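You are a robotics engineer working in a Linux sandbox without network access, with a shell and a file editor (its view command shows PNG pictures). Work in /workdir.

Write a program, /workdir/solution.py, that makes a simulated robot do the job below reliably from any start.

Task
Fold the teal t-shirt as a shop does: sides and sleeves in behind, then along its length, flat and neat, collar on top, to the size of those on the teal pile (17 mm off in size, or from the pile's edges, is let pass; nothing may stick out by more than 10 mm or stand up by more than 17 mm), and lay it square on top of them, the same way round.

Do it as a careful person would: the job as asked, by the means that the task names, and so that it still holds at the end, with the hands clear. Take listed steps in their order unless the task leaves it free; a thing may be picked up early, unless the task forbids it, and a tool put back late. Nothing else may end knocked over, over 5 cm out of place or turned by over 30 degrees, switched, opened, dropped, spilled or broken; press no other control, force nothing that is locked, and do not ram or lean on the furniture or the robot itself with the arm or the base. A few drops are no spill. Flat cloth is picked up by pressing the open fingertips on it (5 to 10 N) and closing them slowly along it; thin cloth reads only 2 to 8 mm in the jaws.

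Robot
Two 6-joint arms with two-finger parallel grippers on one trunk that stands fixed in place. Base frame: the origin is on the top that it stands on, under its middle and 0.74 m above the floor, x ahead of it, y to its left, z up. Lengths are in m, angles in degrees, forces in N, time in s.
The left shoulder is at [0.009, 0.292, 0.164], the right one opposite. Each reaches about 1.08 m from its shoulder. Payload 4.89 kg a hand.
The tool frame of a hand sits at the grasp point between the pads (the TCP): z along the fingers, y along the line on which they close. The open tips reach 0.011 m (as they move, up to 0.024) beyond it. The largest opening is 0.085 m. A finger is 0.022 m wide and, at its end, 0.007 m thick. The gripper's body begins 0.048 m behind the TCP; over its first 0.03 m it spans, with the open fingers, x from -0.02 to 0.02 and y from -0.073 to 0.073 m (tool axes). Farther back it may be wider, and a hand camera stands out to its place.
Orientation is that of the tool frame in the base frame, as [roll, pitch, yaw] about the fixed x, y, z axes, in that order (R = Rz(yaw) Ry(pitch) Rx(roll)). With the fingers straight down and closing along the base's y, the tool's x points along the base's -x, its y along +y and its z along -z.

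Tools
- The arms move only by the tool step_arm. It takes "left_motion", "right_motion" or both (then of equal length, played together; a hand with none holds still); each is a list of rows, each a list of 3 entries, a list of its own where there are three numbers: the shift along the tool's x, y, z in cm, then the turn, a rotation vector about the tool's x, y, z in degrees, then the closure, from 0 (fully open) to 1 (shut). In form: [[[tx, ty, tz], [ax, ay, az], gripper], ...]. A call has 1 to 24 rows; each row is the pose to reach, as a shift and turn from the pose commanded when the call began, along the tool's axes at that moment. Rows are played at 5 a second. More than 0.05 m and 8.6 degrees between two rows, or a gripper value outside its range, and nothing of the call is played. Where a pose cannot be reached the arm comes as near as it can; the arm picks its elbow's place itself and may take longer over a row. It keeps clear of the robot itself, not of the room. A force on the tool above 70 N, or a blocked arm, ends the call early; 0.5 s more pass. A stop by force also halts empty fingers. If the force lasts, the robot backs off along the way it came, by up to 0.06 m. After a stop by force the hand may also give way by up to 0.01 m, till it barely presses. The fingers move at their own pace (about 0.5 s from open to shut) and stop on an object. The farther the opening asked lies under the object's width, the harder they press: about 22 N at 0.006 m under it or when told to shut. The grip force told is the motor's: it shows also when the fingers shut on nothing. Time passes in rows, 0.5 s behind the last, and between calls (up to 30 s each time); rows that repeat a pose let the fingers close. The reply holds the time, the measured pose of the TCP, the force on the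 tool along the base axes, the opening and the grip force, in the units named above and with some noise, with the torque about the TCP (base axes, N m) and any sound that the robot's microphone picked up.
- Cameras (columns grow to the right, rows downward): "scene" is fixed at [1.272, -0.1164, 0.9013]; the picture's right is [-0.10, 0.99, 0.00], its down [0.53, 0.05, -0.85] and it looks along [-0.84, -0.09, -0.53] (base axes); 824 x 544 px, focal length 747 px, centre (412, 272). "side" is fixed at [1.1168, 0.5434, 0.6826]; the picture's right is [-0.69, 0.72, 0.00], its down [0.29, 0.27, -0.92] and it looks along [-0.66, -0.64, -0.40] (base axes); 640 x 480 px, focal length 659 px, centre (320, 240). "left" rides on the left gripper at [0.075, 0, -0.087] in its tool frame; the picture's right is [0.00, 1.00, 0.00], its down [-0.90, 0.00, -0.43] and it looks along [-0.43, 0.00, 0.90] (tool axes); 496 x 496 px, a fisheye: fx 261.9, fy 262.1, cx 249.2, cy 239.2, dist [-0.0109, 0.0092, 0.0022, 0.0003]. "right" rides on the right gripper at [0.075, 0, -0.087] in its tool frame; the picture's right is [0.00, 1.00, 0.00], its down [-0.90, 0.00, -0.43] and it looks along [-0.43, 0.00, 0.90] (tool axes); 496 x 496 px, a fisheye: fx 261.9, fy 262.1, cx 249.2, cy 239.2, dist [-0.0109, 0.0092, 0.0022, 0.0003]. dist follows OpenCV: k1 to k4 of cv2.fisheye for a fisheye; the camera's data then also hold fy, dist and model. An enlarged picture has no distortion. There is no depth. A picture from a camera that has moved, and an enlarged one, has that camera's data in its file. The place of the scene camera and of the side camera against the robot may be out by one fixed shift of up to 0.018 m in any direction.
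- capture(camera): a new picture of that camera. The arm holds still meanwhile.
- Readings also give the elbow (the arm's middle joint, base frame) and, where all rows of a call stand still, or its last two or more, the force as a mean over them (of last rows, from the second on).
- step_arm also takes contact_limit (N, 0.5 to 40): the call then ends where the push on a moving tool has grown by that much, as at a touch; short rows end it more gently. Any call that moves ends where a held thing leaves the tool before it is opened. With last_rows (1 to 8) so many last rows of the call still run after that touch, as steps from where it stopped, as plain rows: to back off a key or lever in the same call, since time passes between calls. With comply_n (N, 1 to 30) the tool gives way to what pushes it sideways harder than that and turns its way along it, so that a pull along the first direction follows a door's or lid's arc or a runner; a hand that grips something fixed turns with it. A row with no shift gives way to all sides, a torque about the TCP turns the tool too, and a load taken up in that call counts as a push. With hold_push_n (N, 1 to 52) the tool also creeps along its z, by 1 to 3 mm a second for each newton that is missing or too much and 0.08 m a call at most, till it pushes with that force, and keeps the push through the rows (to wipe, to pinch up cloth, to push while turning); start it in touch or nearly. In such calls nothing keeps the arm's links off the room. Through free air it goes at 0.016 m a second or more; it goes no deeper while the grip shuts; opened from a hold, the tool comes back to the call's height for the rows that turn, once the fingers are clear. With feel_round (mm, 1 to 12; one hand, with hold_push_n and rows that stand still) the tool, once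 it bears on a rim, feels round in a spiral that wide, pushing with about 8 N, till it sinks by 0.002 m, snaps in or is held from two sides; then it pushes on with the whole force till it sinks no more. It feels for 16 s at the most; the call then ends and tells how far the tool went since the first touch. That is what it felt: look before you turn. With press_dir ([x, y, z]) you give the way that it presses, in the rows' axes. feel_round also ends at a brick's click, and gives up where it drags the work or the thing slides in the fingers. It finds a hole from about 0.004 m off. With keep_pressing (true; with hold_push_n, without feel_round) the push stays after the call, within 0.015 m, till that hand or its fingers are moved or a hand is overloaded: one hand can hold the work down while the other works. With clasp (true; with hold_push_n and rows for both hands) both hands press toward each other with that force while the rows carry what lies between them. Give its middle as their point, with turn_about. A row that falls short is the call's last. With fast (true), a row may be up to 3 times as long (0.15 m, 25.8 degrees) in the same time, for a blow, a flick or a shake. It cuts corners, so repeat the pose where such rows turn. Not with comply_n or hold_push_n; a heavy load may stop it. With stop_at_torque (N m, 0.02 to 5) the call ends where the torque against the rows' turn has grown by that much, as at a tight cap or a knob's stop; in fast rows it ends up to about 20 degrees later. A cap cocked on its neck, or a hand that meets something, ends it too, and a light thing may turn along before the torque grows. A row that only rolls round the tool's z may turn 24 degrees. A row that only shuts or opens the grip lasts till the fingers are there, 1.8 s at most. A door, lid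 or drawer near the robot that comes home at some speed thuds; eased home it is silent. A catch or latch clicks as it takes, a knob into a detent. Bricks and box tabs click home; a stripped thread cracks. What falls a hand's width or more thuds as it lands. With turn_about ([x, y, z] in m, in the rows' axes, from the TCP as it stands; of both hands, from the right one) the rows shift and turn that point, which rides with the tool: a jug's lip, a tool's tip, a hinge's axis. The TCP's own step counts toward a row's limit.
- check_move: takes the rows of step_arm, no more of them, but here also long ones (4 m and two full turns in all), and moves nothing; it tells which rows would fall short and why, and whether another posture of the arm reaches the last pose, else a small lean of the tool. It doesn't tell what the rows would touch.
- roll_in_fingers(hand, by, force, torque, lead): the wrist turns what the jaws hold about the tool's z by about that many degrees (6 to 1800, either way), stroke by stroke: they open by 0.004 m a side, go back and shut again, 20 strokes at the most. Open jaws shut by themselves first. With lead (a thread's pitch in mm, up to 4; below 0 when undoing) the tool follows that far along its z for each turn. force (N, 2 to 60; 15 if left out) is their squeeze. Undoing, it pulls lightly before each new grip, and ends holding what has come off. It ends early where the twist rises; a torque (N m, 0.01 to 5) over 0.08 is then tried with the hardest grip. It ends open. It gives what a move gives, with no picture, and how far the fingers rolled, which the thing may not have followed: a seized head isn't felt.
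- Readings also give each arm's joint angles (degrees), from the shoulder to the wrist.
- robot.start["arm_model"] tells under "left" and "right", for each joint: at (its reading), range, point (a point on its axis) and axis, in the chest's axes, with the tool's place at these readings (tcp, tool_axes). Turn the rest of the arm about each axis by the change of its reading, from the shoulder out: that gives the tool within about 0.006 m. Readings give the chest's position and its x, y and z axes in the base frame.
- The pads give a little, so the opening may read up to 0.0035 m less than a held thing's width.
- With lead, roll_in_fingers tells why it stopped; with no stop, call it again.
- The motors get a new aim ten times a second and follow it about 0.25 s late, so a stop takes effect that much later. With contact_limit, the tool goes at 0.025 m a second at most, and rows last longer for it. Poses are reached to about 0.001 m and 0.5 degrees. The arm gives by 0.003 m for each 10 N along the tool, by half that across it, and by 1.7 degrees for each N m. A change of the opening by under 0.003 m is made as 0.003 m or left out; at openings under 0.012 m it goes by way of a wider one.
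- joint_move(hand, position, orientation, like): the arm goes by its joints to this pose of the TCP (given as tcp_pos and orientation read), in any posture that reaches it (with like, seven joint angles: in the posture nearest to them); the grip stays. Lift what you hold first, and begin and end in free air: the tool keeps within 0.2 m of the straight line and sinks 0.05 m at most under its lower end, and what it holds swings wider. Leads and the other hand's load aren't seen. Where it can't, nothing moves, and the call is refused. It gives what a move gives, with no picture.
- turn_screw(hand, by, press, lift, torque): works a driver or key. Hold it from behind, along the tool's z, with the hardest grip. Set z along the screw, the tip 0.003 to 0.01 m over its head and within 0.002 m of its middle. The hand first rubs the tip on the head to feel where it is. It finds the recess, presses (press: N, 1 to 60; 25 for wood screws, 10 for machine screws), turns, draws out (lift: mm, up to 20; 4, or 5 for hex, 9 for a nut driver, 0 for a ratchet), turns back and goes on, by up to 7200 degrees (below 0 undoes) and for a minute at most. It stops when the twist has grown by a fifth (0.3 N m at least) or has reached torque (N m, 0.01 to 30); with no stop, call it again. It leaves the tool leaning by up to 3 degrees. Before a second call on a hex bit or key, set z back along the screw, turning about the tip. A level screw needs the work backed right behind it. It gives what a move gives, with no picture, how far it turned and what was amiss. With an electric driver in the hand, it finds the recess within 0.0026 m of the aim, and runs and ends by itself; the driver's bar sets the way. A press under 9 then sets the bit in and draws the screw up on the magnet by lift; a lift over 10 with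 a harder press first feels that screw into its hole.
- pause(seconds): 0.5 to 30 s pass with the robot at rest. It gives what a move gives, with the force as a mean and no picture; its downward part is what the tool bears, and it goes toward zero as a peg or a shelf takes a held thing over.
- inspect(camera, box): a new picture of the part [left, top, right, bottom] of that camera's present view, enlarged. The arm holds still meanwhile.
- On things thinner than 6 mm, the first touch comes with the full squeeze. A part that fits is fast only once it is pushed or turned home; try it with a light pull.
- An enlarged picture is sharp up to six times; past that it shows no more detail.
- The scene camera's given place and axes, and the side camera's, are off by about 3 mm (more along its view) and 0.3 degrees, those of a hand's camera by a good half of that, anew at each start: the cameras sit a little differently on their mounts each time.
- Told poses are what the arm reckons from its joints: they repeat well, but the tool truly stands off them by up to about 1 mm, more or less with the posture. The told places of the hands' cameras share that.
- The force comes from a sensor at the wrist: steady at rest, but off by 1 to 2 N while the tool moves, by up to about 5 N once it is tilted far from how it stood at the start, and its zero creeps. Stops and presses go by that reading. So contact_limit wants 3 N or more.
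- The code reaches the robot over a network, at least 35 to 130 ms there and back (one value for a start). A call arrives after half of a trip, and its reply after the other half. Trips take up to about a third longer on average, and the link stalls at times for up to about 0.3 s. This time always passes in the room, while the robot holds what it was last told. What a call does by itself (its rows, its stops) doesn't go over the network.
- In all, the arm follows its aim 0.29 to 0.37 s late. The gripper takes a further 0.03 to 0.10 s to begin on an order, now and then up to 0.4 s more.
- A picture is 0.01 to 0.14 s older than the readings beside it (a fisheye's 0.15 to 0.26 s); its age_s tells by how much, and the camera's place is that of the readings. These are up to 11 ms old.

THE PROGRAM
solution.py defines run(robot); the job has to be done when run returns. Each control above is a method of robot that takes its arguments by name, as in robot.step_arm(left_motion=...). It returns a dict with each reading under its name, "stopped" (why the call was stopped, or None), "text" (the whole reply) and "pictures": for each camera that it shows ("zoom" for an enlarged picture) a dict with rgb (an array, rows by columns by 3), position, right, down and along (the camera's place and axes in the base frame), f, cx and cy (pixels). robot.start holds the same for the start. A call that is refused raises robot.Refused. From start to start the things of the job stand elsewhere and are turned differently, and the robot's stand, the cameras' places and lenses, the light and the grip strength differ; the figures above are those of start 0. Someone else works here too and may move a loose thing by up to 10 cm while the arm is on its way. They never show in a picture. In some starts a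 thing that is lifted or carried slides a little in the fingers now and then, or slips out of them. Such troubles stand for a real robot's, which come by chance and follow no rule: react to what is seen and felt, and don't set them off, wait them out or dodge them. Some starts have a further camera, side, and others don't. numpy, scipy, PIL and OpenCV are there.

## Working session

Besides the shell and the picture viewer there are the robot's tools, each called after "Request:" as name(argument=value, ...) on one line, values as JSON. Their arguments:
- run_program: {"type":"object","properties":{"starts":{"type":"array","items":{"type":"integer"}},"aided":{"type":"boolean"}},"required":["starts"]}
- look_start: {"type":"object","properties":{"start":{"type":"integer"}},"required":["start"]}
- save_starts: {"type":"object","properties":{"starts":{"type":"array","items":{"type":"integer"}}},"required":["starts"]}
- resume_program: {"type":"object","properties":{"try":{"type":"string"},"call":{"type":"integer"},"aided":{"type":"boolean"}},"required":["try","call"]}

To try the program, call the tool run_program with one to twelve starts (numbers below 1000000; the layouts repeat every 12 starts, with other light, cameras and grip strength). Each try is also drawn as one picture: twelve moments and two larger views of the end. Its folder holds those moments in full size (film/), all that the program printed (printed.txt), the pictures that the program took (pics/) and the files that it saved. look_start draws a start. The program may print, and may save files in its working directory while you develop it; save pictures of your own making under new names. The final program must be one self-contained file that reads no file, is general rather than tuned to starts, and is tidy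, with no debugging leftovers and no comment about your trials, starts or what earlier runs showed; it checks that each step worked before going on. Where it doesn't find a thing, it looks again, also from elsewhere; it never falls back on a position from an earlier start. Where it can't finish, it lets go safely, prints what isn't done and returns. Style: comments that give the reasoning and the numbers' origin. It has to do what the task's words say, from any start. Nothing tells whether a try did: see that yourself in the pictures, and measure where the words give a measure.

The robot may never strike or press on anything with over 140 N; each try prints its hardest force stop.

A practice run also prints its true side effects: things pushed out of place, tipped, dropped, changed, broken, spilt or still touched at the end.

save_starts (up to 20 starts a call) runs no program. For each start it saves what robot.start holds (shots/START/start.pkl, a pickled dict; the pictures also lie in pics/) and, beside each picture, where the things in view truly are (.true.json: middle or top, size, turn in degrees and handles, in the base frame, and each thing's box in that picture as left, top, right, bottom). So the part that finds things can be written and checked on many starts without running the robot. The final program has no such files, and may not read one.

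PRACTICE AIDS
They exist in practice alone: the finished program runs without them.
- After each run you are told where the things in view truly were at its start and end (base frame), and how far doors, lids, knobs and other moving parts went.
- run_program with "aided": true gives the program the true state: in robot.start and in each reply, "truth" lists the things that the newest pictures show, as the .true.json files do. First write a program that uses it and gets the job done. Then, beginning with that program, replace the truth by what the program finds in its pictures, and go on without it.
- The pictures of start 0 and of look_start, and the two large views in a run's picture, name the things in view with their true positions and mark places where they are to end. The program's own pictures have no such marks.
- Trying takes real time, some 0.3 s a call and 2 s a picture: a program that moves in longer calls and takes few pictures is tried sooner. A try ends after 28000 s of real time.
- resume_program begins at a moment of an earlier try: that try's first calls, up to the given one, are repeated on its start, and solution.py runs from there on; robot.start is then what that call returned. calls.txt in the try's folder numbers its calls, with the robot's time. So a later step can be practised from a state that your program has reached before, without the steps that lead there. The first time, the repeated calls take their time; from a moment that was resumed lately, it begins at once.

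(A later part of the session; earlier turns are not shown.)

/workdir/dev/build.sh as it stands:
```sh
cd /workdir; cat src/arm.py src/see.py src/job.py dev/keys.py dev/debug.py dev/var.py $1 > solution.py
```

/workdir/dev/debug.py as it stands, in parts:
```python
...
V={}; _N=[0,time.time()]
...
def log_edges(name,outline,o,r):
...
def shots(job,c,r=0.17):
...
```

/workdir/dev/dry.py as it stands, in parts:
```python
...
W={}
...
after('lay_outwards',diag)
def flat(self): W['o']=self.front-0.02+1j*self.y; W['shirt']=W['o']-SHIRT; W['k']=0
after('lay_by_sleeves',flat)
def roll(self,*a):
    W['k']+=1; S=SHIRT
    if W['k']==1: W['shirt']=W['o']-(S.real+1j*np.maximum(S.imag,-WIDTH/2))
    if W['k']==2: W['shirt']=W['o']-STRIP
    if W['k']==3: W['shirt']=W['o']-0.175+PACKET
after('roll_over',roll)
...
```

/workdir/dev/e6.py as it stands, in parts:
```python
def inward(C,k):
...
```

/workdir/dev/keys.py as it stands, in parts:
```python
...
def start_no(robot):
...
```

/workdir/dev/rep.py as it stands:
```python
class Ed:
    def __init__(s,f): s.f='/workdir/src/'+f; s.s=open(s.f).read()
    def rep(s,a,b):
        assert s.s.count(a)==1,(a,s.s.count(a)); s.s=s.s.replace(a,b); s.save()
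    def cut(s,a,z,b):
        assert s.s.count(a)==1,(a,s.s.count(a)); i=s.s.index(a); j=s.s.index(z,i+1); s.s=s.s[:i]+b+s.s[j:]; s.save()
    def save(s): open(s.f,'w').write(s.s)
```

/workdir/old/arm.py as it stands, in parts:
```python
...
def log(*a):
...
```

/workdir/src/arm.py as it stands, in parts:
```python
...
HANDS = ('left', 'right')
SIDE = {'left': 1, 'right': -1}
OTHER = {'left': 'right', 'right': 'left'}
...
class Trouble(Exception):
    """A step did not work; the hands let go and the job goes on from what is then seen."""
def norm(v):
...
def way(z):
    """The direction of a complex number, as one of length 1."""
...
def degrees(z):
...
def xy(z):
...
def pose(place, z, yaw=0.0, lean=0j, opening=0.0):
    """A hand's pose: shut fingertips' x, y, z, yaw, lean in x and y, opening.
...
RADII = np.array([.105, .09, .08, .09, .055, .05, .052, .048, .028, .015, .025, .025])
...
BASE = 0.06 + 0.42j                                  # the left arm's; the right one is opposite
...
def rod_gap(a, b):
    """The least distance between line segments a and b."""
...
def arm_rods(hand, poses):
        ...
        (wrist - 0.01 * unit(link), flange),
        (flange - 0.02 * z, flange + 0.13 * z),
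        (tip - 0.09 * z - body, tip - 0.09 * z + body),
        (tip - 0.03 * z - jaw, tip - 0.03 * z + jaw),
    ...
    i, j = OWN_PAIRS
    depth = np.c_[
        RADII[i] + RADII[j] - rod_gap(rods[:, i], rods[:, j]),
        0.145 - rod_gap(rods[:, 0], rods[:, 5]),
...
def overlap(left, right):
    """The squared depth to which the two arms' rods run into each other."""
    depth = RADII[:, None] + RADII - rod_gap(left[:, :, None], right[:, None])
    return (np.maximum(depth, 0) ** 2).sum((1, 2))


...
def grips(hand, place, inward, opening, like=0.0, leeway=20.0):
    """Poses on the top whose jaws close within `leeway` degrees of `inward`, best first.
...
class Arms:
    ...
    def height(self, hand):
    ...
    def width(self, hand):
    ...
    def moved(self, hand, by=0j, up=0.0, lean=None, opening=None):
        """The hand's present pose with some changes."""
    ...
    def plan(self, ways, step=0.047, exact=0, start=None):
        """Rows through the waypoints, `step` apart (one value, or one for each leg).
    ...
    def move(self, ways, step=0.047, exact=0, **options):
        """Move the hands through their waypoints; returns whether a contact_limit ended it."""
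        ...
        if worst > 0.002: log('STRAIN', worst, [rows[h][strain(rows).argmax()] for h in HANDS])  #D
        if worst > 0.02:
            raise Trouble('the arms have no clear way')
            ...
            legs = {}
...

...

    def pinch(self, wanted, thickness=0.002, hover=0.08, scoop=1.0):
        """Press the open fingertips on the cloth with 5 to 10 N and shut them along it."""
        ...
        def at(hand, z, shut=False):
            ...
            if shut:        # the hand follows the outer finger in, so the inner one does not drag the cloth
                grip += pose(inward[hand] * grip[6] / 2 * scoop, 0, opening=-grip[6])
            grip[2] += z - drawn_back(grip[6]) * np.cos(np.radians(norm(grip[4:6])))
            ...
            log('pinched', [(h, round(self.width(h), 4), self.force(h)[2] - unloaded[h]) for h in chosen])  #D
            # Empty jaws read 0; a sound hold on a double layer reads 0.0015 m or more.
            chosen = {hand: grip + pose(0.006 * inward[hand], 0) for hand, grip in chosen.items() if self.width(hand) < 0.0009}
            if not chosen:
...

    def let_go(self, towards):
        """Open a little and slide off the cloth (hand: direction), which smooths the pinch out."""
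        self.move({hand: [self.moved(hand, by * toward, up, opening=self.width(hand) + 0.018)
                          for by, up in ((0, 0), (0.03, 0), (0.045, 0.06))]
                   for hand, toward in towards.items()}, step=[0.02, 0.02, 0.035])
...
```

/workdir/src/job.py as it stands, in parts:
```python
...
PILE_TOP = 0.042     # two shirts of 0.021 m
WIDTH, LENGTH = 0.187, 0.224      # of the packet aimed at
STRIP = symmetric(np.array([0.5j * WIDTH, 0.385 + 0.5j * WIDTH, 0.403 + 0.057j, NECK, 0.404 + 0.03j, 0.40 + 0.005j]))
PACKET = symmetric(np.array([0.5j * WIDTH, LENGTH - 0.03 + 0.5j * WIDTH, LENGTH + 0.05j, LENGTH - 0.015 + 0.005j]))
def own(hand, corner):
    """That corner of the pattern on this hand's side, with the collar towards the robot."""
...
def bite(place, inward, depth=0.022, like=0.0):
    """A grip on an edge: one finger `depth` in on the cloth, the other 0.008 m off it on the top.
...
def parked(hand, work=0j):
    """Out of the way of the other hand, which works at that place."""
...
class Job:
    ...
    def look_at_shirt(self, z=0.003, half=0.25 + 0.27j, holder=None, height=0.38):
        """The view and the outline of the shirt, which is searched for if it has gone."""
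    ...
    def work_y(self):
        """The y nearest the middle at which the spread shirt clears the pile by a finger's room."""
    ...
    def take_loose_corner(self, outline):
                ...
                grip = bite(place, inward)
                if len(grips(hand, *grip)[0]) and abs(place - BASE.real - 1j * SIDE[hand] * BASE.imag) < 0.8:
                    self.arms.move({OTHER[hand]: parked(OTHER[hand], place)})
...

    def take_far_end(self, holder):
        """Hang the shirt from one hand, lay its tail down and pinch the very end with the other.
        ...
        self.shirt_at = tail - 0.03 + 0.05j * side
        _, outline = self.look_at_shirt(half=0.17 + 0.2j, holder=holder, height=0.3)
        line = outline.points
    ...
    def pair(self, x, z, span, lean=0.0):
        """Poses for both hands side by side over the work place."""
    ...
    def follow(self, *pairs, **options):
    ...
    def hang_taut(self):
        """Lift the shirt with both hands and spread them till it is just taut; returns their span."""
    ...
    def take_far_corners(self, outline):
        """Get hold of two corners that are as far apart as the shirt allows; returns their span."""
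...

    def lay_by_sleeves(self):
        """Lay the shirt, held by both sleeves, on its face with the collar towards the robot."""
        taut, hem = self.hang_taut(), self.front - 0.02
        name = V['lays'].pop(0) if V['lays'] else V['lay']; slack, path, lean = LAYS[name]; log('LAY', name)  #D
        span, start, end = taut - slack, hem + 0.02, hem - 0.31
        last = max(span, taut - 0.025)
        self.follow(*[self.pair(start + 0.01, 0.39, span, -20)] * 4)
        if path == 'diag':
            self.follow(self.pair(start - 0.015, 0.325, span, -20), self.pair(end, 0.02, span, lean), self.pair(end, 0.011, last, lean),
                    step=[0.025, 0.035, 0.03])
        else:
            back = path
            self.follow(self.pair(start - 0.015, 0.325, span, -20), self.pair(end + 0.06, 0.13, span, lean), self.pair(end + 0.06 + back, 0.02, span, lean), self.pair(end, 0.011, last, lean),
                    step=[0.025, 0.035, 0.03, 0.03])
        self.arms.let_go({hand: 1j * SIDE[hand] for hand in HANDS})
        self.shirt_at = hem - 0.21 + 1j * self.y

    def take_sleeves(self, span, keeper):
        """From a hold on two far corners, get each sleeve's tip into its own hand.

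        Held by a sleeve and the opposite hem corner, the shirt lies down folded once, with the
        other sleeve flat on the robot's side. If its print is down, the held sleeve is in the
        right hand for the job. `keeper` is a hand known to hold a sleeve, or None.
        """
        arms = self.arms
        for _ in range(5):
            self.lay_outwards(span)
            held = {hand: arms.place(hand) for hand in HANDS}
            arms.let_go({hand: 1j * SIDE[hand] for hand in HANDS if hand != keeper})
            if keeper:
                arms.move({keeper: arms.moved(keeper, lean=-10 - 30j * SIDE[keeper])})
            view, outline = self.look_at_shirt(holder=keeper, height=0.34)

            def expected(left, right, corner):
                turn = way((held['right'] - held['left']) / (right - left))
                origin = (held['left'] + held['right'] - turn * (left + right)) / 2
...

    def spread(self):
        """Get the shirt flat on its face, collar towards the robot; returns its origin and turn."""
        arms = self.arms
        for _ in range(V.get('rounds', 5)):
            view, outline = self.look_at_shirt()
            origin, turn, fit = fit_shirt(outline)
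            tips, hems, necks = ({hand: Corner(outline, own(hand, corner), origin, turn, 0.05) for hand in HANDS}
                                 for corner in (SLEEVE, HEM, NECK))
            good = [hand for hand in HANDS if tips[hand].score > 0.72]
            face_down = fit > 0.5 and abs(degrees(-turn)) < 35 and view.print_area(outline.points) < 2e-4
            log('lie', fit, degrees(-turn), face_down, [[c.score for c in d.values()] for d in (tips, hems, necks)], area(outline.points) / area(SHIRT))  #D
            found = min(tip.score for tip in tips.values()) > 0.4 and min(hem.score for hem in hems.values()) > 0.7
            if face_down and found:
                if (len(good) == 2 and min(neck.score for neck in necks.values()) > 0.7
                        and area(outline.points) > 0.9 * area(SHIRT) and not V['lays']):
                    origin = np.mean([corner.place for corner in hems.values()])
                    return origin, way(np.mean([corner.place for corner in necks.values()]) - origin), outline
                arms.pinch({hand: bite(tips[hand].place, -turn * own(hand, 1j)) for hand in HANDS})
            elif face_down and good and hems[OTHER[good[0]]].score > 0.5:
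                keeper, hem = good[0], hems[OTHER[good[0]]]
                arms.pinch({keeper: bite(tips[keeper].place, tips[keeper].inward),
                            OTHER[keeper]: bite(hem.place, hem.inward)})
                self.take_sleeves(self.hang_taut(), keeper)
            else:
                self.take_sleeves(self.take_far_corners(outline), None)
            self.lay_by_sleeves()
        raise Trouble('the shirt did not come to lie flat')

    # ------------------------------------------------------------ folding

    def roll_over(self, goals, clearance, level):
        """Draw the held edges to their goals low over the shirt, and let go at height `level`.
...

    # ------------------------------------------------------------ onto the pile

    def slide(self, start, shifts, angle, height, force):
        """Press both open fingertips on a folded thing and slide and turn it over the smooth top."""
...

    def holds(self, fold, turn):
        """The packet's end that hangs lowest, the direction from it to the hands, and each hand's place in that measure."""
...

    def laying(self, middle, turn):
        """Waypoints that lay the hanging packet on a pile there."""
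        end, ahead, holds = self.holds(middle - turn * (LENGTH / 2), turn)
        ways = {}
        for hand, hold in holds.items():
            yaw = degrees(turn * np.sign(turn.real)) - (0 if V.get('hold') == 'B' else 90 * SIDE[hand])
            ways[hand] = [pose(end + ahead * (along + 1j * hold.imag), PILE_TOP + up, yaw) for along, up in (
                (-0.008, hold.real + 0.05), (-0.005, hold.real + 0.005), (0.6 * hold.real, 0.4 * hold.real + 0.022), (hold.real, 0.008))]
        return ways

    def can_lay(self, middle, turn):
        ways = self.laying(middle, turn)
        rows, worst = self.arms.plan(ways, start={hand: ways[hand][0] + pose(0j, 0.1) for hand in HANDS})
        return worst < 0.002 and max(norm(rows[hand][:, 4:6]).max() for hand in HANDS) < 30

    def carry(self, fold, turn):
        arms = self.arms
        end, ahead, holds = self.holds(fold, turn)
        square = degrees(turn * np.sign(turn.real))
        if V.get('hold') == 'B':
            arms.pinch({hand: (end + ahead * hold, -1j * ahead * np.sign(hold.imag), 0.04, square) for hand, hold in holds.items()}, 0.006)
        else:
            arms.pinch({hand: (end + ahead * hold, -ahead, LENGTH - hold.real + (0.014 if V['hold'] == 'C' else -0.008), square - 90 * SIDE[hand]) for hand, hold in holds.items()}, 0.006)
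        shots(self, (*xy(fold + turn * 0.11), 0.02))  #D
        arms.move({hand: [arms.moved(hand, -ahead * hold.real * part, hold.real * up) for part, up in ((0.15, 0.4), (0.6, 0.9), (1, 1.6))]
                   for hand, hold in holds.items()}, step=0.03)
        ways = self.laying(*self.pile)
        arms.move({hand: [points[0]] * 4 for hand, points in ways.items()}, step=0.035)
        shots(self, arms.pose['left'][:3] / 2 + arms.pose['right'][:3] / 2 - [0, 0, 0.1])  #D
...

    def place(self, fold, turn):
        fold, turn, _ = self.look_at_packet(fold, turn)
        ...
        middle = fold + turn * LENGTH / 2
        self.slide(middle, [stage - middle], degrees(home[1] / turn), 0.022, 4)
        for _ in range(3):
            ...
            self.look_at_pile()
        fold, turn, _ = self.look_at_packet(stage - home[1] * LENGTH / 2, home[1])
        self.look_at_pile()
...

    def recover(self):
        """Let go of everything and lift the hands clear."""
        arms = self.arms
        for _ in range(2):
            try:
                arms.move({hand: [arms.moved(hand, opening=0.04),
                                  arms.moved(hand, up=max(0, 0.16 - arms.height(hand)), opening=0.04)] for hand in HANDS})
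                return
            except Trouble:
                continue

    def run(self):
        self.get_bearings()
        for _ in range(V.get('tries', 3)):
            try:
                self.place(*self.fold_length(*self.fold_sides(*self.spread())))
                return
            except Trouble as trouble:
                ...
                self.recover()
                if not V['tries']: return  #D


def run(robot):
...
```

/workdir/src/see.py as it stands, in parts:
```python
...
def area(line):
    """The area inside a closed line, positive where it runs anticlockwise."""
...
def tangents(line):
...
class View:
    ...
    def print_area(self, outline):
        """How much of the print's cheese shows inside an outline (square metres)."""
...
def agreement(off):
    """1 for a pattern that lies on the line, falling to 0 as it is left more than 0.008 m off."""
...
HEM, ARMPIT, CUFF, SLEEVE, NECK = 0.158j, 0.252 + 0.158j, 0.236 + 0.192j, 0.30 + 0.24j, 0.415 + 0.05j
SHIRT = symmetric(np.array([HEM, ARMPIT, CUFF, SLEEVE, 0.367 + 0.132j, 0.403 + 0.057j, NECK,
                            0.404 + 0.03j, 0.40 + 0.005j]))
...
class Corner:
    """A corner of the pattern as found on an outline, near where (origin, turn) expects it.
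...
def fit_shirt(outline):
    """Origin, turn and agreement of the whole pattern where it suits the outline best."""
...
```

```bash
cd /workdir; cp -r src old/src_019; cat > tmp/ed.py <<'E'
exec(open('dev/rep.py').read())
a=Ed('arm.py')
a.rep("depth = RADII[:, None] + RADII - rod_gap(left[:, :, None], right[:, None])","depth = RADII[:, None] + RADII + 0.012 - rod_gap(left[:, :, None], right[:, None])")
a.rep('''"""The squared depth to which the two arms' rods run into each other."""''','''"""The squared depth to which the two arms' rods come nearer each other than 0.012 m."""''')
a.rep("RADII[i] + RADII[j] - rod_gap(rods[:, i], rods[:, j]),","RADII[i] + RADII[j] + 0.006 - rod_gap(rods[:, i], rods[:, j]),")
a.rep("if worst > 0.02:","if worst > 0.025:")
a.rep("hover=0.08, scoop=1.0):","hover=0.08):")
a.rep("grip[6] / 2 * scoop, 0,","grip[6] / 2, 0,")
a.rep("grip + pose(0.006 * inward[hand], 0) for","grip + pose(0.004 * inward[hand], 0, opening=0.008) for")
a.rep('''    def let_go(self, towards):
        """Open a little and slide off the cloth (hand: direction), which smooths the pinch out."""
        self.move({hand: [self.moved(hand, by * toward, up, opening=self.width(hand) + 0.018)
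                          for by, up in ((0, 0), (0.03, 0), (0.045, 0.06))]''','''    def holds(self, hand):
        """Whether the jaws are shut on cloth: empty they read 0, on a double layer 0.0015 m or more."""
        return self.pose[hand][6] == 0 and self.width(hand) > 0.0009

    def let_go(self, towards, slide=0.03):
        """Open a little and slide off the cloth (hand: direction), which smooths the pinch out."""
        self.move({hand: [self.moved(hand, by * toward, up, opening=self.width(hand) + 0.018)
                          for by, up in ((0, 0), (slide, 0), (slide + 0.01, 0.06))]''')
a.rep('''            # Empty jaws read 0; a sound hold on a double layer reads 0.0015 m or more.
''','')
a.rep("for hand, grip in chosen.items() if self.width(hand) < 0.0009}","for hand, grip in chosen.items() if not self.holds(hand)}")

j=Ed('job.py')
j.rep("if len(grips(hand, *grip)[0]) and abs(place - BASE.real - 1j * SIDE[hand] * BASE.imag) < 0.8:",
      "if SIDE[hand] * place.imag > -0.14 and len(grips(hand, *grip)[0]):")
j.cut("    def lay_by_sleeves(self):","    def take_sleeves",'''    def lay_by_sleeves(self):
        """Lay the shirt, held by both sleeves, on its face with the collar towards the robot.

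        The shoulders hang down from between the hands and would end under the shirt. So the hands
        go back a little as they come down; that leaves a pleat, which is then drawn out.
        """
        span, hem = self.hang_taut() - 0.02, self.front
        high, back = V['zlay']  #D
        self.follow(*[self.pair(hem, 0.39, span, -20)] * 4)
        self.follow(self.pair(hem - 0.025, 0.325, span, -20), self.pair(hem - 0.37 + high, high, span, -25),
                    self.pair(hem - 0.37 + high + back, 0.011, span, -25), step=[0.025, 0.035, 0.03])
        self.arms.let_go({hand: 1j * SIDE[hand] for hand in HANDS})
        self.shirt_at = hem - 0.17 + 1j * self.y
        _, outline = self.look_at_shirt()
        hems = [Corner(outline, corner, hem + 1j * self.y, -1 + 0j, 0.08, 0.07) for corner in (HEM, np.conj(HEM))]
        log('hems', [c.score for c in hems])  #D
        if min(corner.score for corner in hems) > 0.7:
            self.draw_out((hems[0].place + hems[1].place) / 2, -1j * way(hems[0].place - hems[1].place), outline)

    def draw_out(self, origin, turn, outline):
        """Pinch both shoulders and draw them towards the robot till the hem follows by 0.025 m."""
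        local, spots = (outline.points - origin) / turn, {}
        for hand in HANDS:
            across = own(hand, 0.085j)
            shoulder = local.real[np.abs(local.imag - across.imag) < 0.004].max(initial=0)
            spots[hand] = bite(origin + turn * (shoulder + across), -turn, like=-90.0 * SIDE[hand])
        self.arms.pinch(spots)
        hem = min(origin.real - 0.025, self.front - 0.02)
        goals = {hand: max(0.11, hem - 0.39) + 1j * (self.y + 0.085 * SIDE[hand]) - self.arms.place(hand) for hand in HANDS}
        self.arms.move({hand: [self.arms.moved(hand, part * by, up) for part, up in ((0.2, 0.02), (0.85, 0.02), (1, 0.008))]
                        for hand, by in goals.items()}, step=0.025)
        self.arms.let_go(dict.fromkeys(HANDS, -1), 0.018)
        self.shirt_at = hem - 0.21 + 1j * self.y

''')
j.cut("    def spread(self):","    # ------------------------------------------------------------ folding",'''    def spread(self):
        """Get the shirt flat on its face, collar towards the robot; returns its origin, turn and outline."""
        arms, self.y = self.arms, self.work_y()
        for _ in range(V.get('rounds', 5)):
            view, outline = self.look_at_shirt()
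            origin, turn, fit = fit_shirt(outline)
            tips, hems, necks = ({hand: Corner(outline, own(hand, corner), origin, turn, 0.06) for hand in HANDS}
                                 for corner in (SLEEVE, HEM, NECK))
            good = [hand for hand in HANDS if tips[hand].score > 0.7]
            face_down = fit > 0.5 and abs(degrees(-turn)) < 35 and view.print_area(outline.points) < 2e-4
            log('lie', fit, degrees(-turn), face_down, [[c.score for c in d.values()] for d in (tips, hems, necks)], area(outline.points) / area(SHIRT))  #D
            found = min(tip.score for tip in tips.values()) > 0.4 and min(hem.score for hem in hems.values()) > 0.7
            if face_down and found:
                if len(good) == 2 and min(neck.score for neck in necks.values()) > 0.7:
                    origin, collar = (np.mean([corner.place for corner in pair.values()]) for pair in (hems, necks))
                    log('length', abs(collar - origin), origin)  #D
                    if abs(collar - origin) > 0.405:        # no pleat is left
                        return origin, way(collar - origin), outline
                arms.pinch({hand: bite(tips[hand].place, -turn * own(hand, 1j)) for hand in HANDS})
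            elif face_down and good and hems[OTHER[good[0]]].score > 0.5:
                keeper, hem = good[0], hems[OTHER[good[0]]]
                arms.pinch({keeper: bite(tips[keeper].place, tips[keeper].inward),
                            OTHER[keeper]: bite(hem.place, hem.inward)})
                self.take_sleeves(self.hang_taut(), keeper)
            else:
                self.take_sleeves(self.take_far_corners(outline), None)
            self.lay_by_sleeves()
        raise Trouble('the shirt did not come to lie flat')

''')
j.cut("    def roll_over(self","    # ------------------------------------------------------------ onto the pile",'''    def roll_over(self, goals, clearance, level, slide=0.03):
        """Draw the held edges to their goals low over the shirt, and let go at height `level`.

        Kept low, the flap stays taut and the fold rolls along; from a high arc it falls in pleats.
        """
        arms = self.arms
        shift = {hand: goal - arms.place(hand) for hand, goal in goals.items()}
        arms.move({hand: [arms.moved(hand, part * by, up) for part, up in (
            (min(0.2, clearance / abs(by)), clearance), (0.75, clearance + 0.7 * level), (1, level))]
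            for hand, by in shift.items()}, step=0.028)
        arms.let_go({hand: way(by) for hand, by in shift.items()}, slide)

    def fold_sides(self, origin, turn, outline):
        """Fold each side in with its sleeve; returns the origin, turn and outline of the strip.

        After each fold the frame is fitted to the folds made so far, so that the second comes
        parallel to the first and the strip's width away from it.
        """
        ends = STRIP[np.abs(STRIP.imag) < 0.07], tangents(STRIP)[np.abs(STRIP.imag) < 0.07]
        done = np.abs(STRIP.imag) < 0.07
        for hand in HANDS:
            outward = turn * own(hand, 1j)
            tip, hem = (Corner(outline, own(hand, corner), origin, turn, 0.06) for corner in (SLEEVE, HEM))
            log('side', tip.score, hem.score)  #D
            if tip.score < 0.55 or hem.score < 0.55:
                raise Trouble('a side of the shirt does not lie flat')
            spots = {hand: bite(tip.place, -outward, 0.018),        # the hem's grip: a finger's half width up
                     OTHER[hand]: bite(hem.place + 0.013 * turn, -outward, 0.018)}
            self.arms.pinch(spots, hover=0.06)
            # To the mirror image in the fold line; the cloth held came from half a bite farther out.
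            self.roll_over({h: spot[0] - outward * (2 * ((spot[0] - origin) / outward).real - WIDTH + 0.008)
                            for h, spot in spots.items()}, 0.03, 0.008)
            self.shirt_at = origin + 0.21 * turn
            _, outline = self.look_at_shirt()
            log_edges('side', outline, origin, turn)  #D
            done |= own(hand, STRIP).imag > 0
            origin, turn, off = outline.fit(STRIP[done], tangents(STRIP)[done], origin, turn, (0.04, 0.03, 0.02, 0.012, 0.012))
            log_edges('refit', outline, origin, turn)  #D
        local = (outline.points - origin) / turn
        log('strip', agreement(off), off.max(), np.ptp(local.real), np.ptp(local.imag))  #D
        if np.ptp(local.imag) > WIDTH + V.get('lax', 0.02) or np.ptp(local.real) < 0.39:
            raise Trouble('the sides are not folded in neatly')
        return origin, turn, outline

    def fold_length(self, origin, turn, outline):
        """Fold the hem over onto the shoulders; returns the fold's middle and the collar's direction."""
        local = (outline.points - origin) / turn
        fold = local.real.max() - LENGTH
        spots, goals = {}, {}
        for hand in HANDS:
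            across = own(hand, GRIP * 1j)
            hem = local.real[np.abs(local.imag - across.imag) < 0.004].min()
            spots[hand] = bite(origin + turn * (hem + across), turn, like=-90.0 * SIDE[hand])
            goals[hand] = origin + turn * (2 * fold - hem - 0.011 + across)
        self.arms.pinch(spots, 0.004)
        self.roll_over(goals, V['clear'], 0.018, 0.018)
        return origin + turn * fold, turn

    def look_at_packet(self, fold, turn, z=0.015):
        """The folded shirt's fold, direction and outline, from the two sides and the fold."""
        self.shirt_at = fold + turn * LENGTH / 2
        _, outline = self.look_at_shirt(z, 0.16 + 0.16j, height=0.3)
        plain = PACKET.real < LENGTH - 0.06
        fold, turn, off = outline.fit(PACKET[plain], tangents(PACKET)[plain],
                                      outline.points.mean() - turn * PACKET.mean(), turn)
        log_edges('packet', outline, fold, turn)  #D
        return fold, turn, outline

''')
j.rep("        ends = STRIP[np.abs(STRIP.imag) < 0.07], tangents(STRIP)[np.abs(STRIP.imag) < 0.07]\n","")
j.rep("WIDTH, LENGTH = 0.187, 0.224      # of the packet aimed at\n","WIDTH, LENGTH = 0.185, 0.224      # of the packet aimed at\nGRIP = 0.068         # the hands hold the strip and the packet this far from its middle line\n")
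j.cut("    def holds(self, fold, turn):","    def place(self",'''    def laying(self, middle, turn):
        """Waypoints that lay the packet, hanging by its fold, on a pile there: collar first."""
        along, hang = turn * np.sign(turn.real), LENGTH - 0.012
        return {hand: [pose(middle + turn * (LENGTH / 2 - back) + 1j * along * SIDE[hand] * GRIP, PILE_TOP + up,
                            degrees(along) - 90 * SIDE[hand]) for back, up in (
            (0, hang + 0.05), (0.003, hang + 0.008), (0.6 * hang, 0.4 * hang + 0.025), (hang, 0.008))] for hand in HANDS}

    def can_lay(self, middle, turn):
        ways = self.laying(middle, turn)
        rows, worst = self.arms.plan(ways, start={hand: ways[hand][0] + pose(0j, 0.1) for hand in HANDS})
        return worst < 0.004 and max(norm(rows[hand][:, 4:6]).max() for hand in HANDS) < 32

    def carry(self, fold, turn):
        """Lift the packet by its fold and lay it on the pile, which turns it collar side up."""
        arms, along = self.arms, turn * np.sign(turn.real)
        arms.pinch({hand: bite(fold + 1j * along * SIDE[hand] * GRIP, turn, V['bite'], degrees(along) - 90 * SIDE[hand])
                    for hand in HANDS}, 0.008)
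        shots(self, (*xy(fold + turn * 0.11), 0.02))  #D
        arms.move({hand: [arms.moved(hand, turn * LENGTH * part, LENGTH * up) for part, up in ((0.1, 0.35), (0.5, 0.85), (0.85, 1.4))]
                   for hand in HANDS}, step=0.03)
        ways = self.laying(*self.pile)
        arms.move({hand: [points[0]] * 4 for hand, points in ways.items()}, step=0.035)
        shots(self, arms.pose['left'][:3] / 2 + arms.pose['right'][:3] / 2 - [0, 0, 0.1])  #D
        arms.move({hand: points[1:] for hand, points in ways.items()}, step=0.02)
        shots(self, (*xy(self.pile[0]), 0.05))  #D
        arms.let_go(dict.fromkeys(HANDS, -self.pile[1]), 0.02)

''')
j.rep("self.slide(middle, [stage - middle], degrees(home[1] / turn), 0.022, 4)","self.slide(middle, [stage - middle], degrees(-home[1] / turn), 0.022, 4)")
j.rep("self.look_at_packet(stage - home[1] * LENGTH / 2, home[1])","self.look_at_packet(stage + home[1] * LENGTH / 2, -home[1])")
j.cut("    def recover(self):","    def run(self):",'''    def recover(self):
        """Let go of everything; a shirt that hangs from a hand is laid down on the work place first."""
        arms = self.arms
        for _ in range(3):
            try:
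                holder = next((hand for hand in HANDS if arms.holds(hand) and arms.height(hand) > 0.04), None)
                free = [hand for hand in HANDS if hand != holder]
                arms.move({hand: [arms.moved(hand, opening=0.04),
                                  arms.moved(hand, up=max(0, 0.16 - arms.height(hand)), opening=0.04)] for hand in free})
                if not holder:
                    return
                self.lay_tail(holder)
                arms.move({holder: arms.moved(holder, -0.05j * SIDE[holder], -0.15)})
            except Trouble as trouble:
                log('TROUBLE in recover', trouble)  #D

''')
j.cut("    def take_far_end(self, holder):","        _, outline = self.look_at_shirt(half=0.17",'''    def lay_tail(self, holder):
        """Hang the shirt from one hand and lay its tail down in a line towards that hand's side."""
        arms, hand, side = self.arms, OTHER[holder], SIDE[holder]
        tail = 0.36 + 1j * (self.work_y() - 0.16 * side)
        # No two corners are more than 0.5 m apart, so at 0.56 m the shirt hangs free. Going down
        # as fast as along lays it out without dragging.
        hung = pose(tail, 0.56)
        arms.move({holder: [arms.moved(holder, up=max(0, 0.3 - arms.height(holder))), hung, hung, hung],
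                   hand: [parked(hand), pose(tail + 0.06 - 0.36j * side, 0.3, opening=0.04)]})
        arms.move({holder: [pose(tail + 0.02j * side, 0.5), pose(tail + 0.1j * side, 0.44),
                            pose(tail + 0.38j * side, 0.18, lean=-20j * side)]}, step=[0.03, 0.04, 0.047])
        self.shirt_at = tail - 0.03 + 0.05j * side

    def take_far_end(self, holder):
        """With the other hand, pinch what hangs lowest from this one: a sleeve's tip or a hem corner."""
        arms, hand = self.arms, OTHER[holder]
        self.lay_tail(holder)
''')
j.rep("                if not V['tries']: return  #D\n","                if not V['tries'] or self.arms.reply['clock'] > V['until']: return  #D\n")
E
python3 tmp/ed.py
cat > dev/var.py <<'E'
def variants(robot):
    try: n=start_no(robot)
    except Exception: n=0
    return dict(n=n,tries=4,rounds=3,until=200,lax=0.05,zlay=[(0.15,0.07),(0.13,0.03),(0.16,0.03)][n%3],clear=[0.04,0.08][n%2],bite=[0.022,0.032][(n//2)%2])
E
python3 - <<'E'
s=open('/workdir/dev/dry.py').read()
s=s.replace("W['o']=self.front-0.02+1j*self.y; W['shirt']=W['o']-SHIRT; W['k']=0\nafter('lay_by_sleeves',flat)","W['o']=self.front-0.02+1j*self.y; W['shirt']=W['o']-SHIRT; W['k']=0\nafter('draw_out',flat)\n_lbs=Job.lay_by_sleeves\ndef lbs(self):\n    W['shirt']=self.front+1j*self.work_y()-(np.minimum(SHIRT.real,np.maximum(0.16,SHIRT.real-0.13))+1j*SHIRT.imag); _lbs(self)\nJob.lay_by_sleeves=lbs\nafter('get_bearings',lambda s:setattr(s,'front',0.51 if n in(5,6) else 0.56))")
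s=s.replace("np.maximum(S.imag,-WIDTH/2))","np.maximum(S.imag,-WIDTH/2))").replace("W['shirt']=W['o']-0.175+PACKET","W['shirt']=W['o']-0.19-PACKET").replace("def flat(self):","def flat(self,*a):")
open('/workdir/dev/dry.py','w').write(s)
E
sh dev/build.sh; time python3 dev/dry.py 0 1 2 3 4 5 6 7 8 9 10 11
```

```text
== 0 sim 172 cpu 3.0
== 1 sim 169 cpu 2.7
== 2 sim 166 cpu 3.1
== 3 sim 168 cpu 2.5
== 4 sim 193 cpu 5.4
== 5 sim 189 cpu 3.2
== 6 sim 175 cpu 3.6
== 7 sim 194 cpu 5.5
== 8 sim 167 cpu 2.4
== 9 sim 179 cpu 3.8
== 10 sim 190 cpu 3.1
== 11 sim 167 cpu 2.8
real	0m41.724s
user	0m40.289s
sys	0m2.095s
```

Request:
run_program(starts=[0,1,2,3,4,5,6,7,8,9,10,11], aided=true)

```text
start 0: the program ran to its end; ended at 235 s after 133 calls; force stops 0; side effects: none; picture: runs/020_start0/film.png
truly, at the start (base frame, m): teal t-shirt middle [0.191, -0.082, 0.032], its own corners (two of the hem, then the upper outer ends) [[0.268, -0.042, 0.002], [0.2, -0.083, 0.002], [0.115, -0.002, 0.001], [0.268, -0.136, 0.001]], the middle of its top edge [0.097, -0.083, 0.002], 21% lying open; folded teal t-shirt middle [0.38, -0.281, 0.031], turned 90.0 degrees; folded teal t-shirt middle [0.37, -0.284, 0.01], turned 87.0 degrees
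truly, at the end (base frame, m): teal t-shirt middle [0.388, -0.288, 0.048], its own corners (two of the hem, then the upper outer ends) [[0.359, -0.385, 0.002], [0.396, -0.185, 0.041], [0.318, -0.26, 0.043], [0.311, -0.322, 0.043]], the middle of its top edge [0.271, -0.261, 0.002], 38% lying open; folded teal t-shirt middle [0.397, -0.285, 0.031], turned 85.0 degrees; folded teal t-shirt middle [0.388, -0.28, 0.01], turned 83.0 degrees

start 1: the program ran to its end; ended at 262 s after 154 calls; force stops 0; side effects: none; picture: runs/020_start1/film.png
truly, at the start (base frame, m): teal t-shirt middle [0.229, -0.058, 0.032], its own corners (two of the hem, then the upper outer ends) [[0.301, -0.009, 0.002], [0.238, -0.058, 0.002], [0.144, 0.012, 0.001], [0.312, -0.102, 0.001]], the middle of its top edge [0.136, -0.07, 0.002], 20% lying open; folded teal t-shirt middle [0.381, -0.301, 0.031], turned 95.0 degrees; folded teal t-shirt middle [0.369, -0.308, 0.01], turned 92.0 degrees
truly, at the end (base frame, m): teal t-shirt middle [0.409, -0.304, 0.052], its own corners (two of the hem, then the upper outer ends) [[0.351, -0.383, 0.046], [0.331, -0.224, 0.034], [0.334, -0.269, 0.049], [0.385, -0.297, 0.046]], the middle of its top edge [0.299, -0.338, 0.043], 34% lying open; folded teal t-shirt middle [0.398, -0.312, 0.031], turned 97.0 degrees; folded teal t-shirt middle [0.386, -0.312, 0.01], turned 94.0 degrees

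start 2: the program ran to its end; ended at 295 s after 175 calls; force stops 0; side effects: none; picture: runs/020_start2/film.png
truly, at the start (base frame, m): teal t-shirt middle [0.245, -0.008, 0.032], its own corners (two of the hem, then the upper outer ends) [[0.332, -0.01, 0.002], [0.253, -0.013, 0.002], [0.217, 0.098, 0.001], [0.287, -0.092, 0.001]], the middle of its top edge [0.163, 0.037, 0.002], 21% lying open; folded teal t-shirt middle [0.304, -0.369, 0.031], turned 90.0 degrees; folded teal t-shirt middle [0.294, -0.372, 0.01], turned 88.0 degrees
truly, at the end (base frame, m): teal t-shirt middle [0.345, -0.368, 0.057], its own corners (two of the hem, then the upper outer ends) [[0.279, -0.42, 0.054], [0.294, -0.313, 0.051], [0.272, -0.399, 0.043], [0.296, -0.337, 0.069]], the middle of its top edge [0.266, -0.367, 0.043], 27% lying open; folded teal t-shirt middle [0.326, -0.367, 0.031], turned 90.0 degrees; folded teal t-shirt middle [0.316, -0.37, 0.01], turned 87.0 degrees

start 3: the program ran to its end; ended at 220 s after 129 calls; force stops 0; side effects: none; picture: runs/020_start3/film.png
truly, at the start (base frame, m): teal t-shirt middle [0.238, -0.172, 0.032], its own corners (two of the hem, then the upper outer ends) [[0.325, -0.182, 0.002], [0.245, -0.178, 0.002], [0.221, -0.063, 0.001], [0.272, -0.259, 0.001]], the middle of its top edge [0.16, -0.119, 0.002], 21% lying open; folded teal t-shirt middle [0.363, -0.465, 0.031], turned 88.0 degrees; folded teal t-shirt middle [0.353, -0.466, 0.01], turned 85.0 degrees
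truly, at the end (base frame, m): teal t-shirt middle [0.417, -0.472, 0.057], its own corners (two of the hem, then the upper outer ends) [[0.341, -0.526, 0.043], [0.357, -0.412, 0.046], [0.394, -0.494, 0.048], [0.384, -0.472, 0.063]], the middle of its top edge [0.289, -0.473, 0.043], 29% lying open; folded teal t-shirt middle [0.382, -0.468, 0.031], turned 87.0 degrees; folded teal t-shirt middle [0.372, -0.468, 0.01], turned 84.0 degrees

start 4: the program ran to its end; ended at 363 s after 195 calls; force stops 0; side effects: none; picture: runs/020_start4/film.png
truly, at the start (base frame, m): teal t-shirt middle [0.284, 0.384, 0.032], its own corners (two of the hem, then the upper outer ends) [[0.202, 0.357, 0.002], [0.276, 0.386, 0.002], [0.346, 0.292, 0.001], [0.218, 0.449, 0.001]], the middle of its top edge [0.377, 0.368, 0.002], 20% lying open; folded teal t-shirt middle [0.252, 0.621, 0.031], turned -94.0 degrees; folded teal t-shirt middle [0.262, 0.62, 0.01], turned -96.0 degrees
truly, at the end (base frame, m): teal t-shirt middle [0.291, -0.002, 0.004], its own corners (two of the hem, then the upper outer ends) [[0.511, 0.169, 0.002], [0.511, -0.148, 0.014], [0.207, -0.24, 0.001], [0.169, 0.231, 0.013]], the middle of its top edge [0.1, -0.015, 0.002], 96% lying open

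start 5: the program ran to its end; ended at 351 s after 200 calls; force stops 0; side effects: none; picture: runs/020_start5/film.png
truly, at the start (base frame, m): teal t-shirt middle [0.15, -0.22, 0.032], its own corners (two of the hem, then the upper outer ends) [[0.235, -0.235, 0.002], [0.156, -0.226, 0.002], [0.139, -0.11, 0.001], [0.178, -0.309, 0.001]], the middle of its top edge [0.075, -0.163, 0.002], 21% lying open; folded teal t-shirt middle [0.315, -0.534, 0.031], turned 83.0 degrees; folded teal t-shirt middle [0.305, -0.53, 0.01], turned 80.0 degrees
truly, at the end (base frame, m): teal t-shirt middle [0.171, -0.035, 0.013], its own corners (two of the hem, then the upper outer ends) [[0.093, 0.018, 0.012], [0.083, -0.091, 0.007], [0.132, -0.016, 0.011], [0.164, -0.053, 0.014]], the middle of its top edge [0.055, -0.044, 0.002], 30% lying open

start 6: the program ran to its end; ended at 421 s after 260 calls; force stops 0; side effects: none; picture: runs/020_start6/film.png
truly, at the start (base frame, m): teal t-shirt middle [0.19, -0.072, 0.032], its own corners (two of the hem, then the upper outer ends) [[0.272, -0.044, 0.002], [0.198, -0.075, 0.001], [0.126, 0.018, 0.001], [0.257, -0.136, 0.001]], the middle of its top edge [0.097, -0.059, 0.002], 20% lying open; folded teal t-shirt middle [0.277, -0.248, 0.031], turned 119.0 degrees; folded teal t-shirt middle [0.271, -0.252, 0.01], turned 116.0 degrees
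truly, at the end (base frame, m): teal t-shirt middle [0.32, -0.247, 0.049], its own corners (two of the hem, then the upper outer ends) [[0.294, -0.325, 0.047], [0.3, -0.156, 0.021], [0.227, -0.173, 0.016], [0.261, -0.252, 0.043]], the middle of its top edge [0.233, -0.308, 0.043], 36% lying open; folded teal t-shirt middle [0.302, -0.257, 0.031], turned 113.0 degrees; folded teal t-shirt middle [0.304, -0.248, 0.01], turned 113.0 degrees

start 7: the program ran to its end; ended at 310 s after 185 calls; force stops 0; side effects: none; picture: runs/020_start7/film.png
truly, at the start (base frame, m): teal t-shirt middle [0.311, 0.309, 0.032], its own corners (two of the hem, then the upper outer ends) [[0.224, 0.303, 0.002], [0.303, 0.314, 0.002], [0.349, 0.206, 0.001], [0.261, 0.389, 0.001]], the middle of its top edge [0.397, 0.273, 0.002], 20% lying open; folded teal t-shirt middle [0.264, 0.654, 0.031], turned -84.0 degrees; folded teal t-shirt middle [0.276, 0.663, 0.01], turned -87.0 degrees
truly, at the end (base frame, m): teal t-shirt middle [0.242, 0.646, 0.055], its own corners (two of the hem, then the upper outer ends) [[0.298, 0.724, 0.043], [0.305, 0.571, 0.044], [0.282, 0.669, 0.045], [0.292, 0.627, 0.059]], the middle of its top edge [0.369, 0.662, 0.043], 31% lying open; folded teal t-shirt middle [0.275, 0.639, 0.031], turned -82.0 degrees

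start 8: the program ran to its end; ended at 227 s after 135 calls; force stops 0; side effects: none; picture: runs/020_start8/film.png
truly, at the start (base frame, m): teal t-shirt middle [0.225, -0.084, 0.032], its own corners (two of the hem, then the upper outer ends) [[0.309, -0.065, 0.002], [0.233, -0.087, 0.002], [0.172, 0.013, 0.001], [0.285, -0.155, 0.001]], the middle of its top edge [0.134, -0.059, 0.002], 21% lying open; folded teal t-shirt middle [0.377, -0.329, 0.031], turned 82.0 degrees; folded teal t-shirt middle [0.367, -0.325, 0.01], turned 80.0 degrees
truly, at the end (base frame, m): teal t-shirt middle [0.383, -0.341, 0.053], its own corners (two of the hem, then the upper outer ends) [[0.314, -0.425, 0.017], [0.359, -0.226, 0.038], [0.329, -0.321, 0.054], [0.301, -0.343, 0.043]], the middle of its top edge [0.273, -0.332, 0.015], 33% lying open; folded teal t-shirt middle [0.396, -0.338, 0.031], turned 81.0 degrees; folded teal t-shirt middle [0.386, -0.33, 0.01], turned 78.0 degrees

start 9: the program ran to its end; ended at 385 s after 202 calls; force stops 0; side effects: none; picture: runs/020_start9/film.png
truly, at the start (base frame, m): teal t-shirt middle [0.232, 0.043, 0.032], its own corners (two of the hem, then the upper outer ends) [[0.149, 0.018, 0.002], [0.223, 0.047, 0.002], [0.292, -0.049, 0.001], [0.166, 0.109, 0.001]], the middle of its top edge [0.324, 0.027, 0.002], 21% lying open; folded teal t-shirt middle [0.214, 0.226, 0.031], turned -74.0 degrees
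truly, at the end (base frame, m): teal t-shirt middle [0.291, -0.151, 0.004], its own corners (two of the hem, then the upper outer ends) [[0.508, 0.009, 0.002], [0.516, -0.299, 0.011], [0.22, -0.378, 0.006], [0.186, 0.059, 0.003]], the middle of its top edge [0.104, -0.157, 0.002], 94% lying open; folded teal t-shirt middle [0.214, 0.226, 0.031], turned -74.0 degrees; folded teal t-shirt middle [0.223, 0.238, 0.01], turned -77.0 degrees

start 10: the program ran to its end; ended at 357 s after 194 calls; force stops 0; side effects: none; picture: runs/020_start10/film.png
truly, at the start (base frame, m): teal t-shirt middle [0.296, -0.044, 0.032], its own corners (two of the hem, then the upper outer ends) [[0.382, -0.032, 0.002], [0.304, -0.047, 0.002], [0.251, 0.057, 0.001], [0.35, -0.12, 0.001]], the middle of its top edge [0.207, -0.012, 0.002], 21% lying open; folded teal t-shirt middle [0.284, -0.27, 0.031], turned 107.0 degrees; folded teal t-shirt middle [0.275, -0.282, 0.01], turned 104.0 degrees
truly, at the end (base frame, m): teal t-shirt middle [0.33, -0.001, 0.012], its own corners (two of the hem, then the upper outer ends) [[0.402, -0.015, 0.01], [0.393, 0.048, 0.014], [0.379, -0.013, 0.016], [0.353, 0.027, 0.016]], the middle of its top edge [0.457, 0.023, 0.002], 30% lying open; folded teal t-shirt middle [0.276, -0.296, 0.031], turned 99.0 degrees; folded teal t-shirt middle [0.268, -0.296, 0.01], turned 100.0 degrees

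start 11: the program ran to its end; ended at 230 s after 129 calls; force stops 0; side effects: none; picture: runs/020_start11/film.png
truly, at the start (base frame, m): teal t-shirt middle [0.242, -0.009, 0.032], its own corners (two of the hem, then the upper outer ends) [[0.327, -0.03, 0.002], [0.248, -0.016, 0.002], [0.238, 0.101, 0.001], [0.265, -0.1, 0.001]], the middle of its top edge [0.171, 0.052, 0.002], 20% lying open; folded teal t-shirt middle [0.38, -0.338, 0.031], turned 80.0 degrees; folded teal t-shirt middle [0.37, -0.336, 0.01], turned 77.0 degrees
truly, at the end (base frame, m): teal t-shirt middle [0.411, -0.343, 0.056], its own corners (two of the hem, then the upper outer ends) [[0.335, -0.392, 0.049], [0.358, -0.254, 0.045], [0.365, -0.342, 0.048], [0.413, -0.371, 0.051]], the middle of its top edge [0.295, -0.312, 0.043], 31% lying open; folded teal t-shirt middle [0.393, -0.345, 0.031], turned 82.0 degrees; folded teal t-shirt middle [0.383, -0.342, 0.01], turned 79.0 degrees
```

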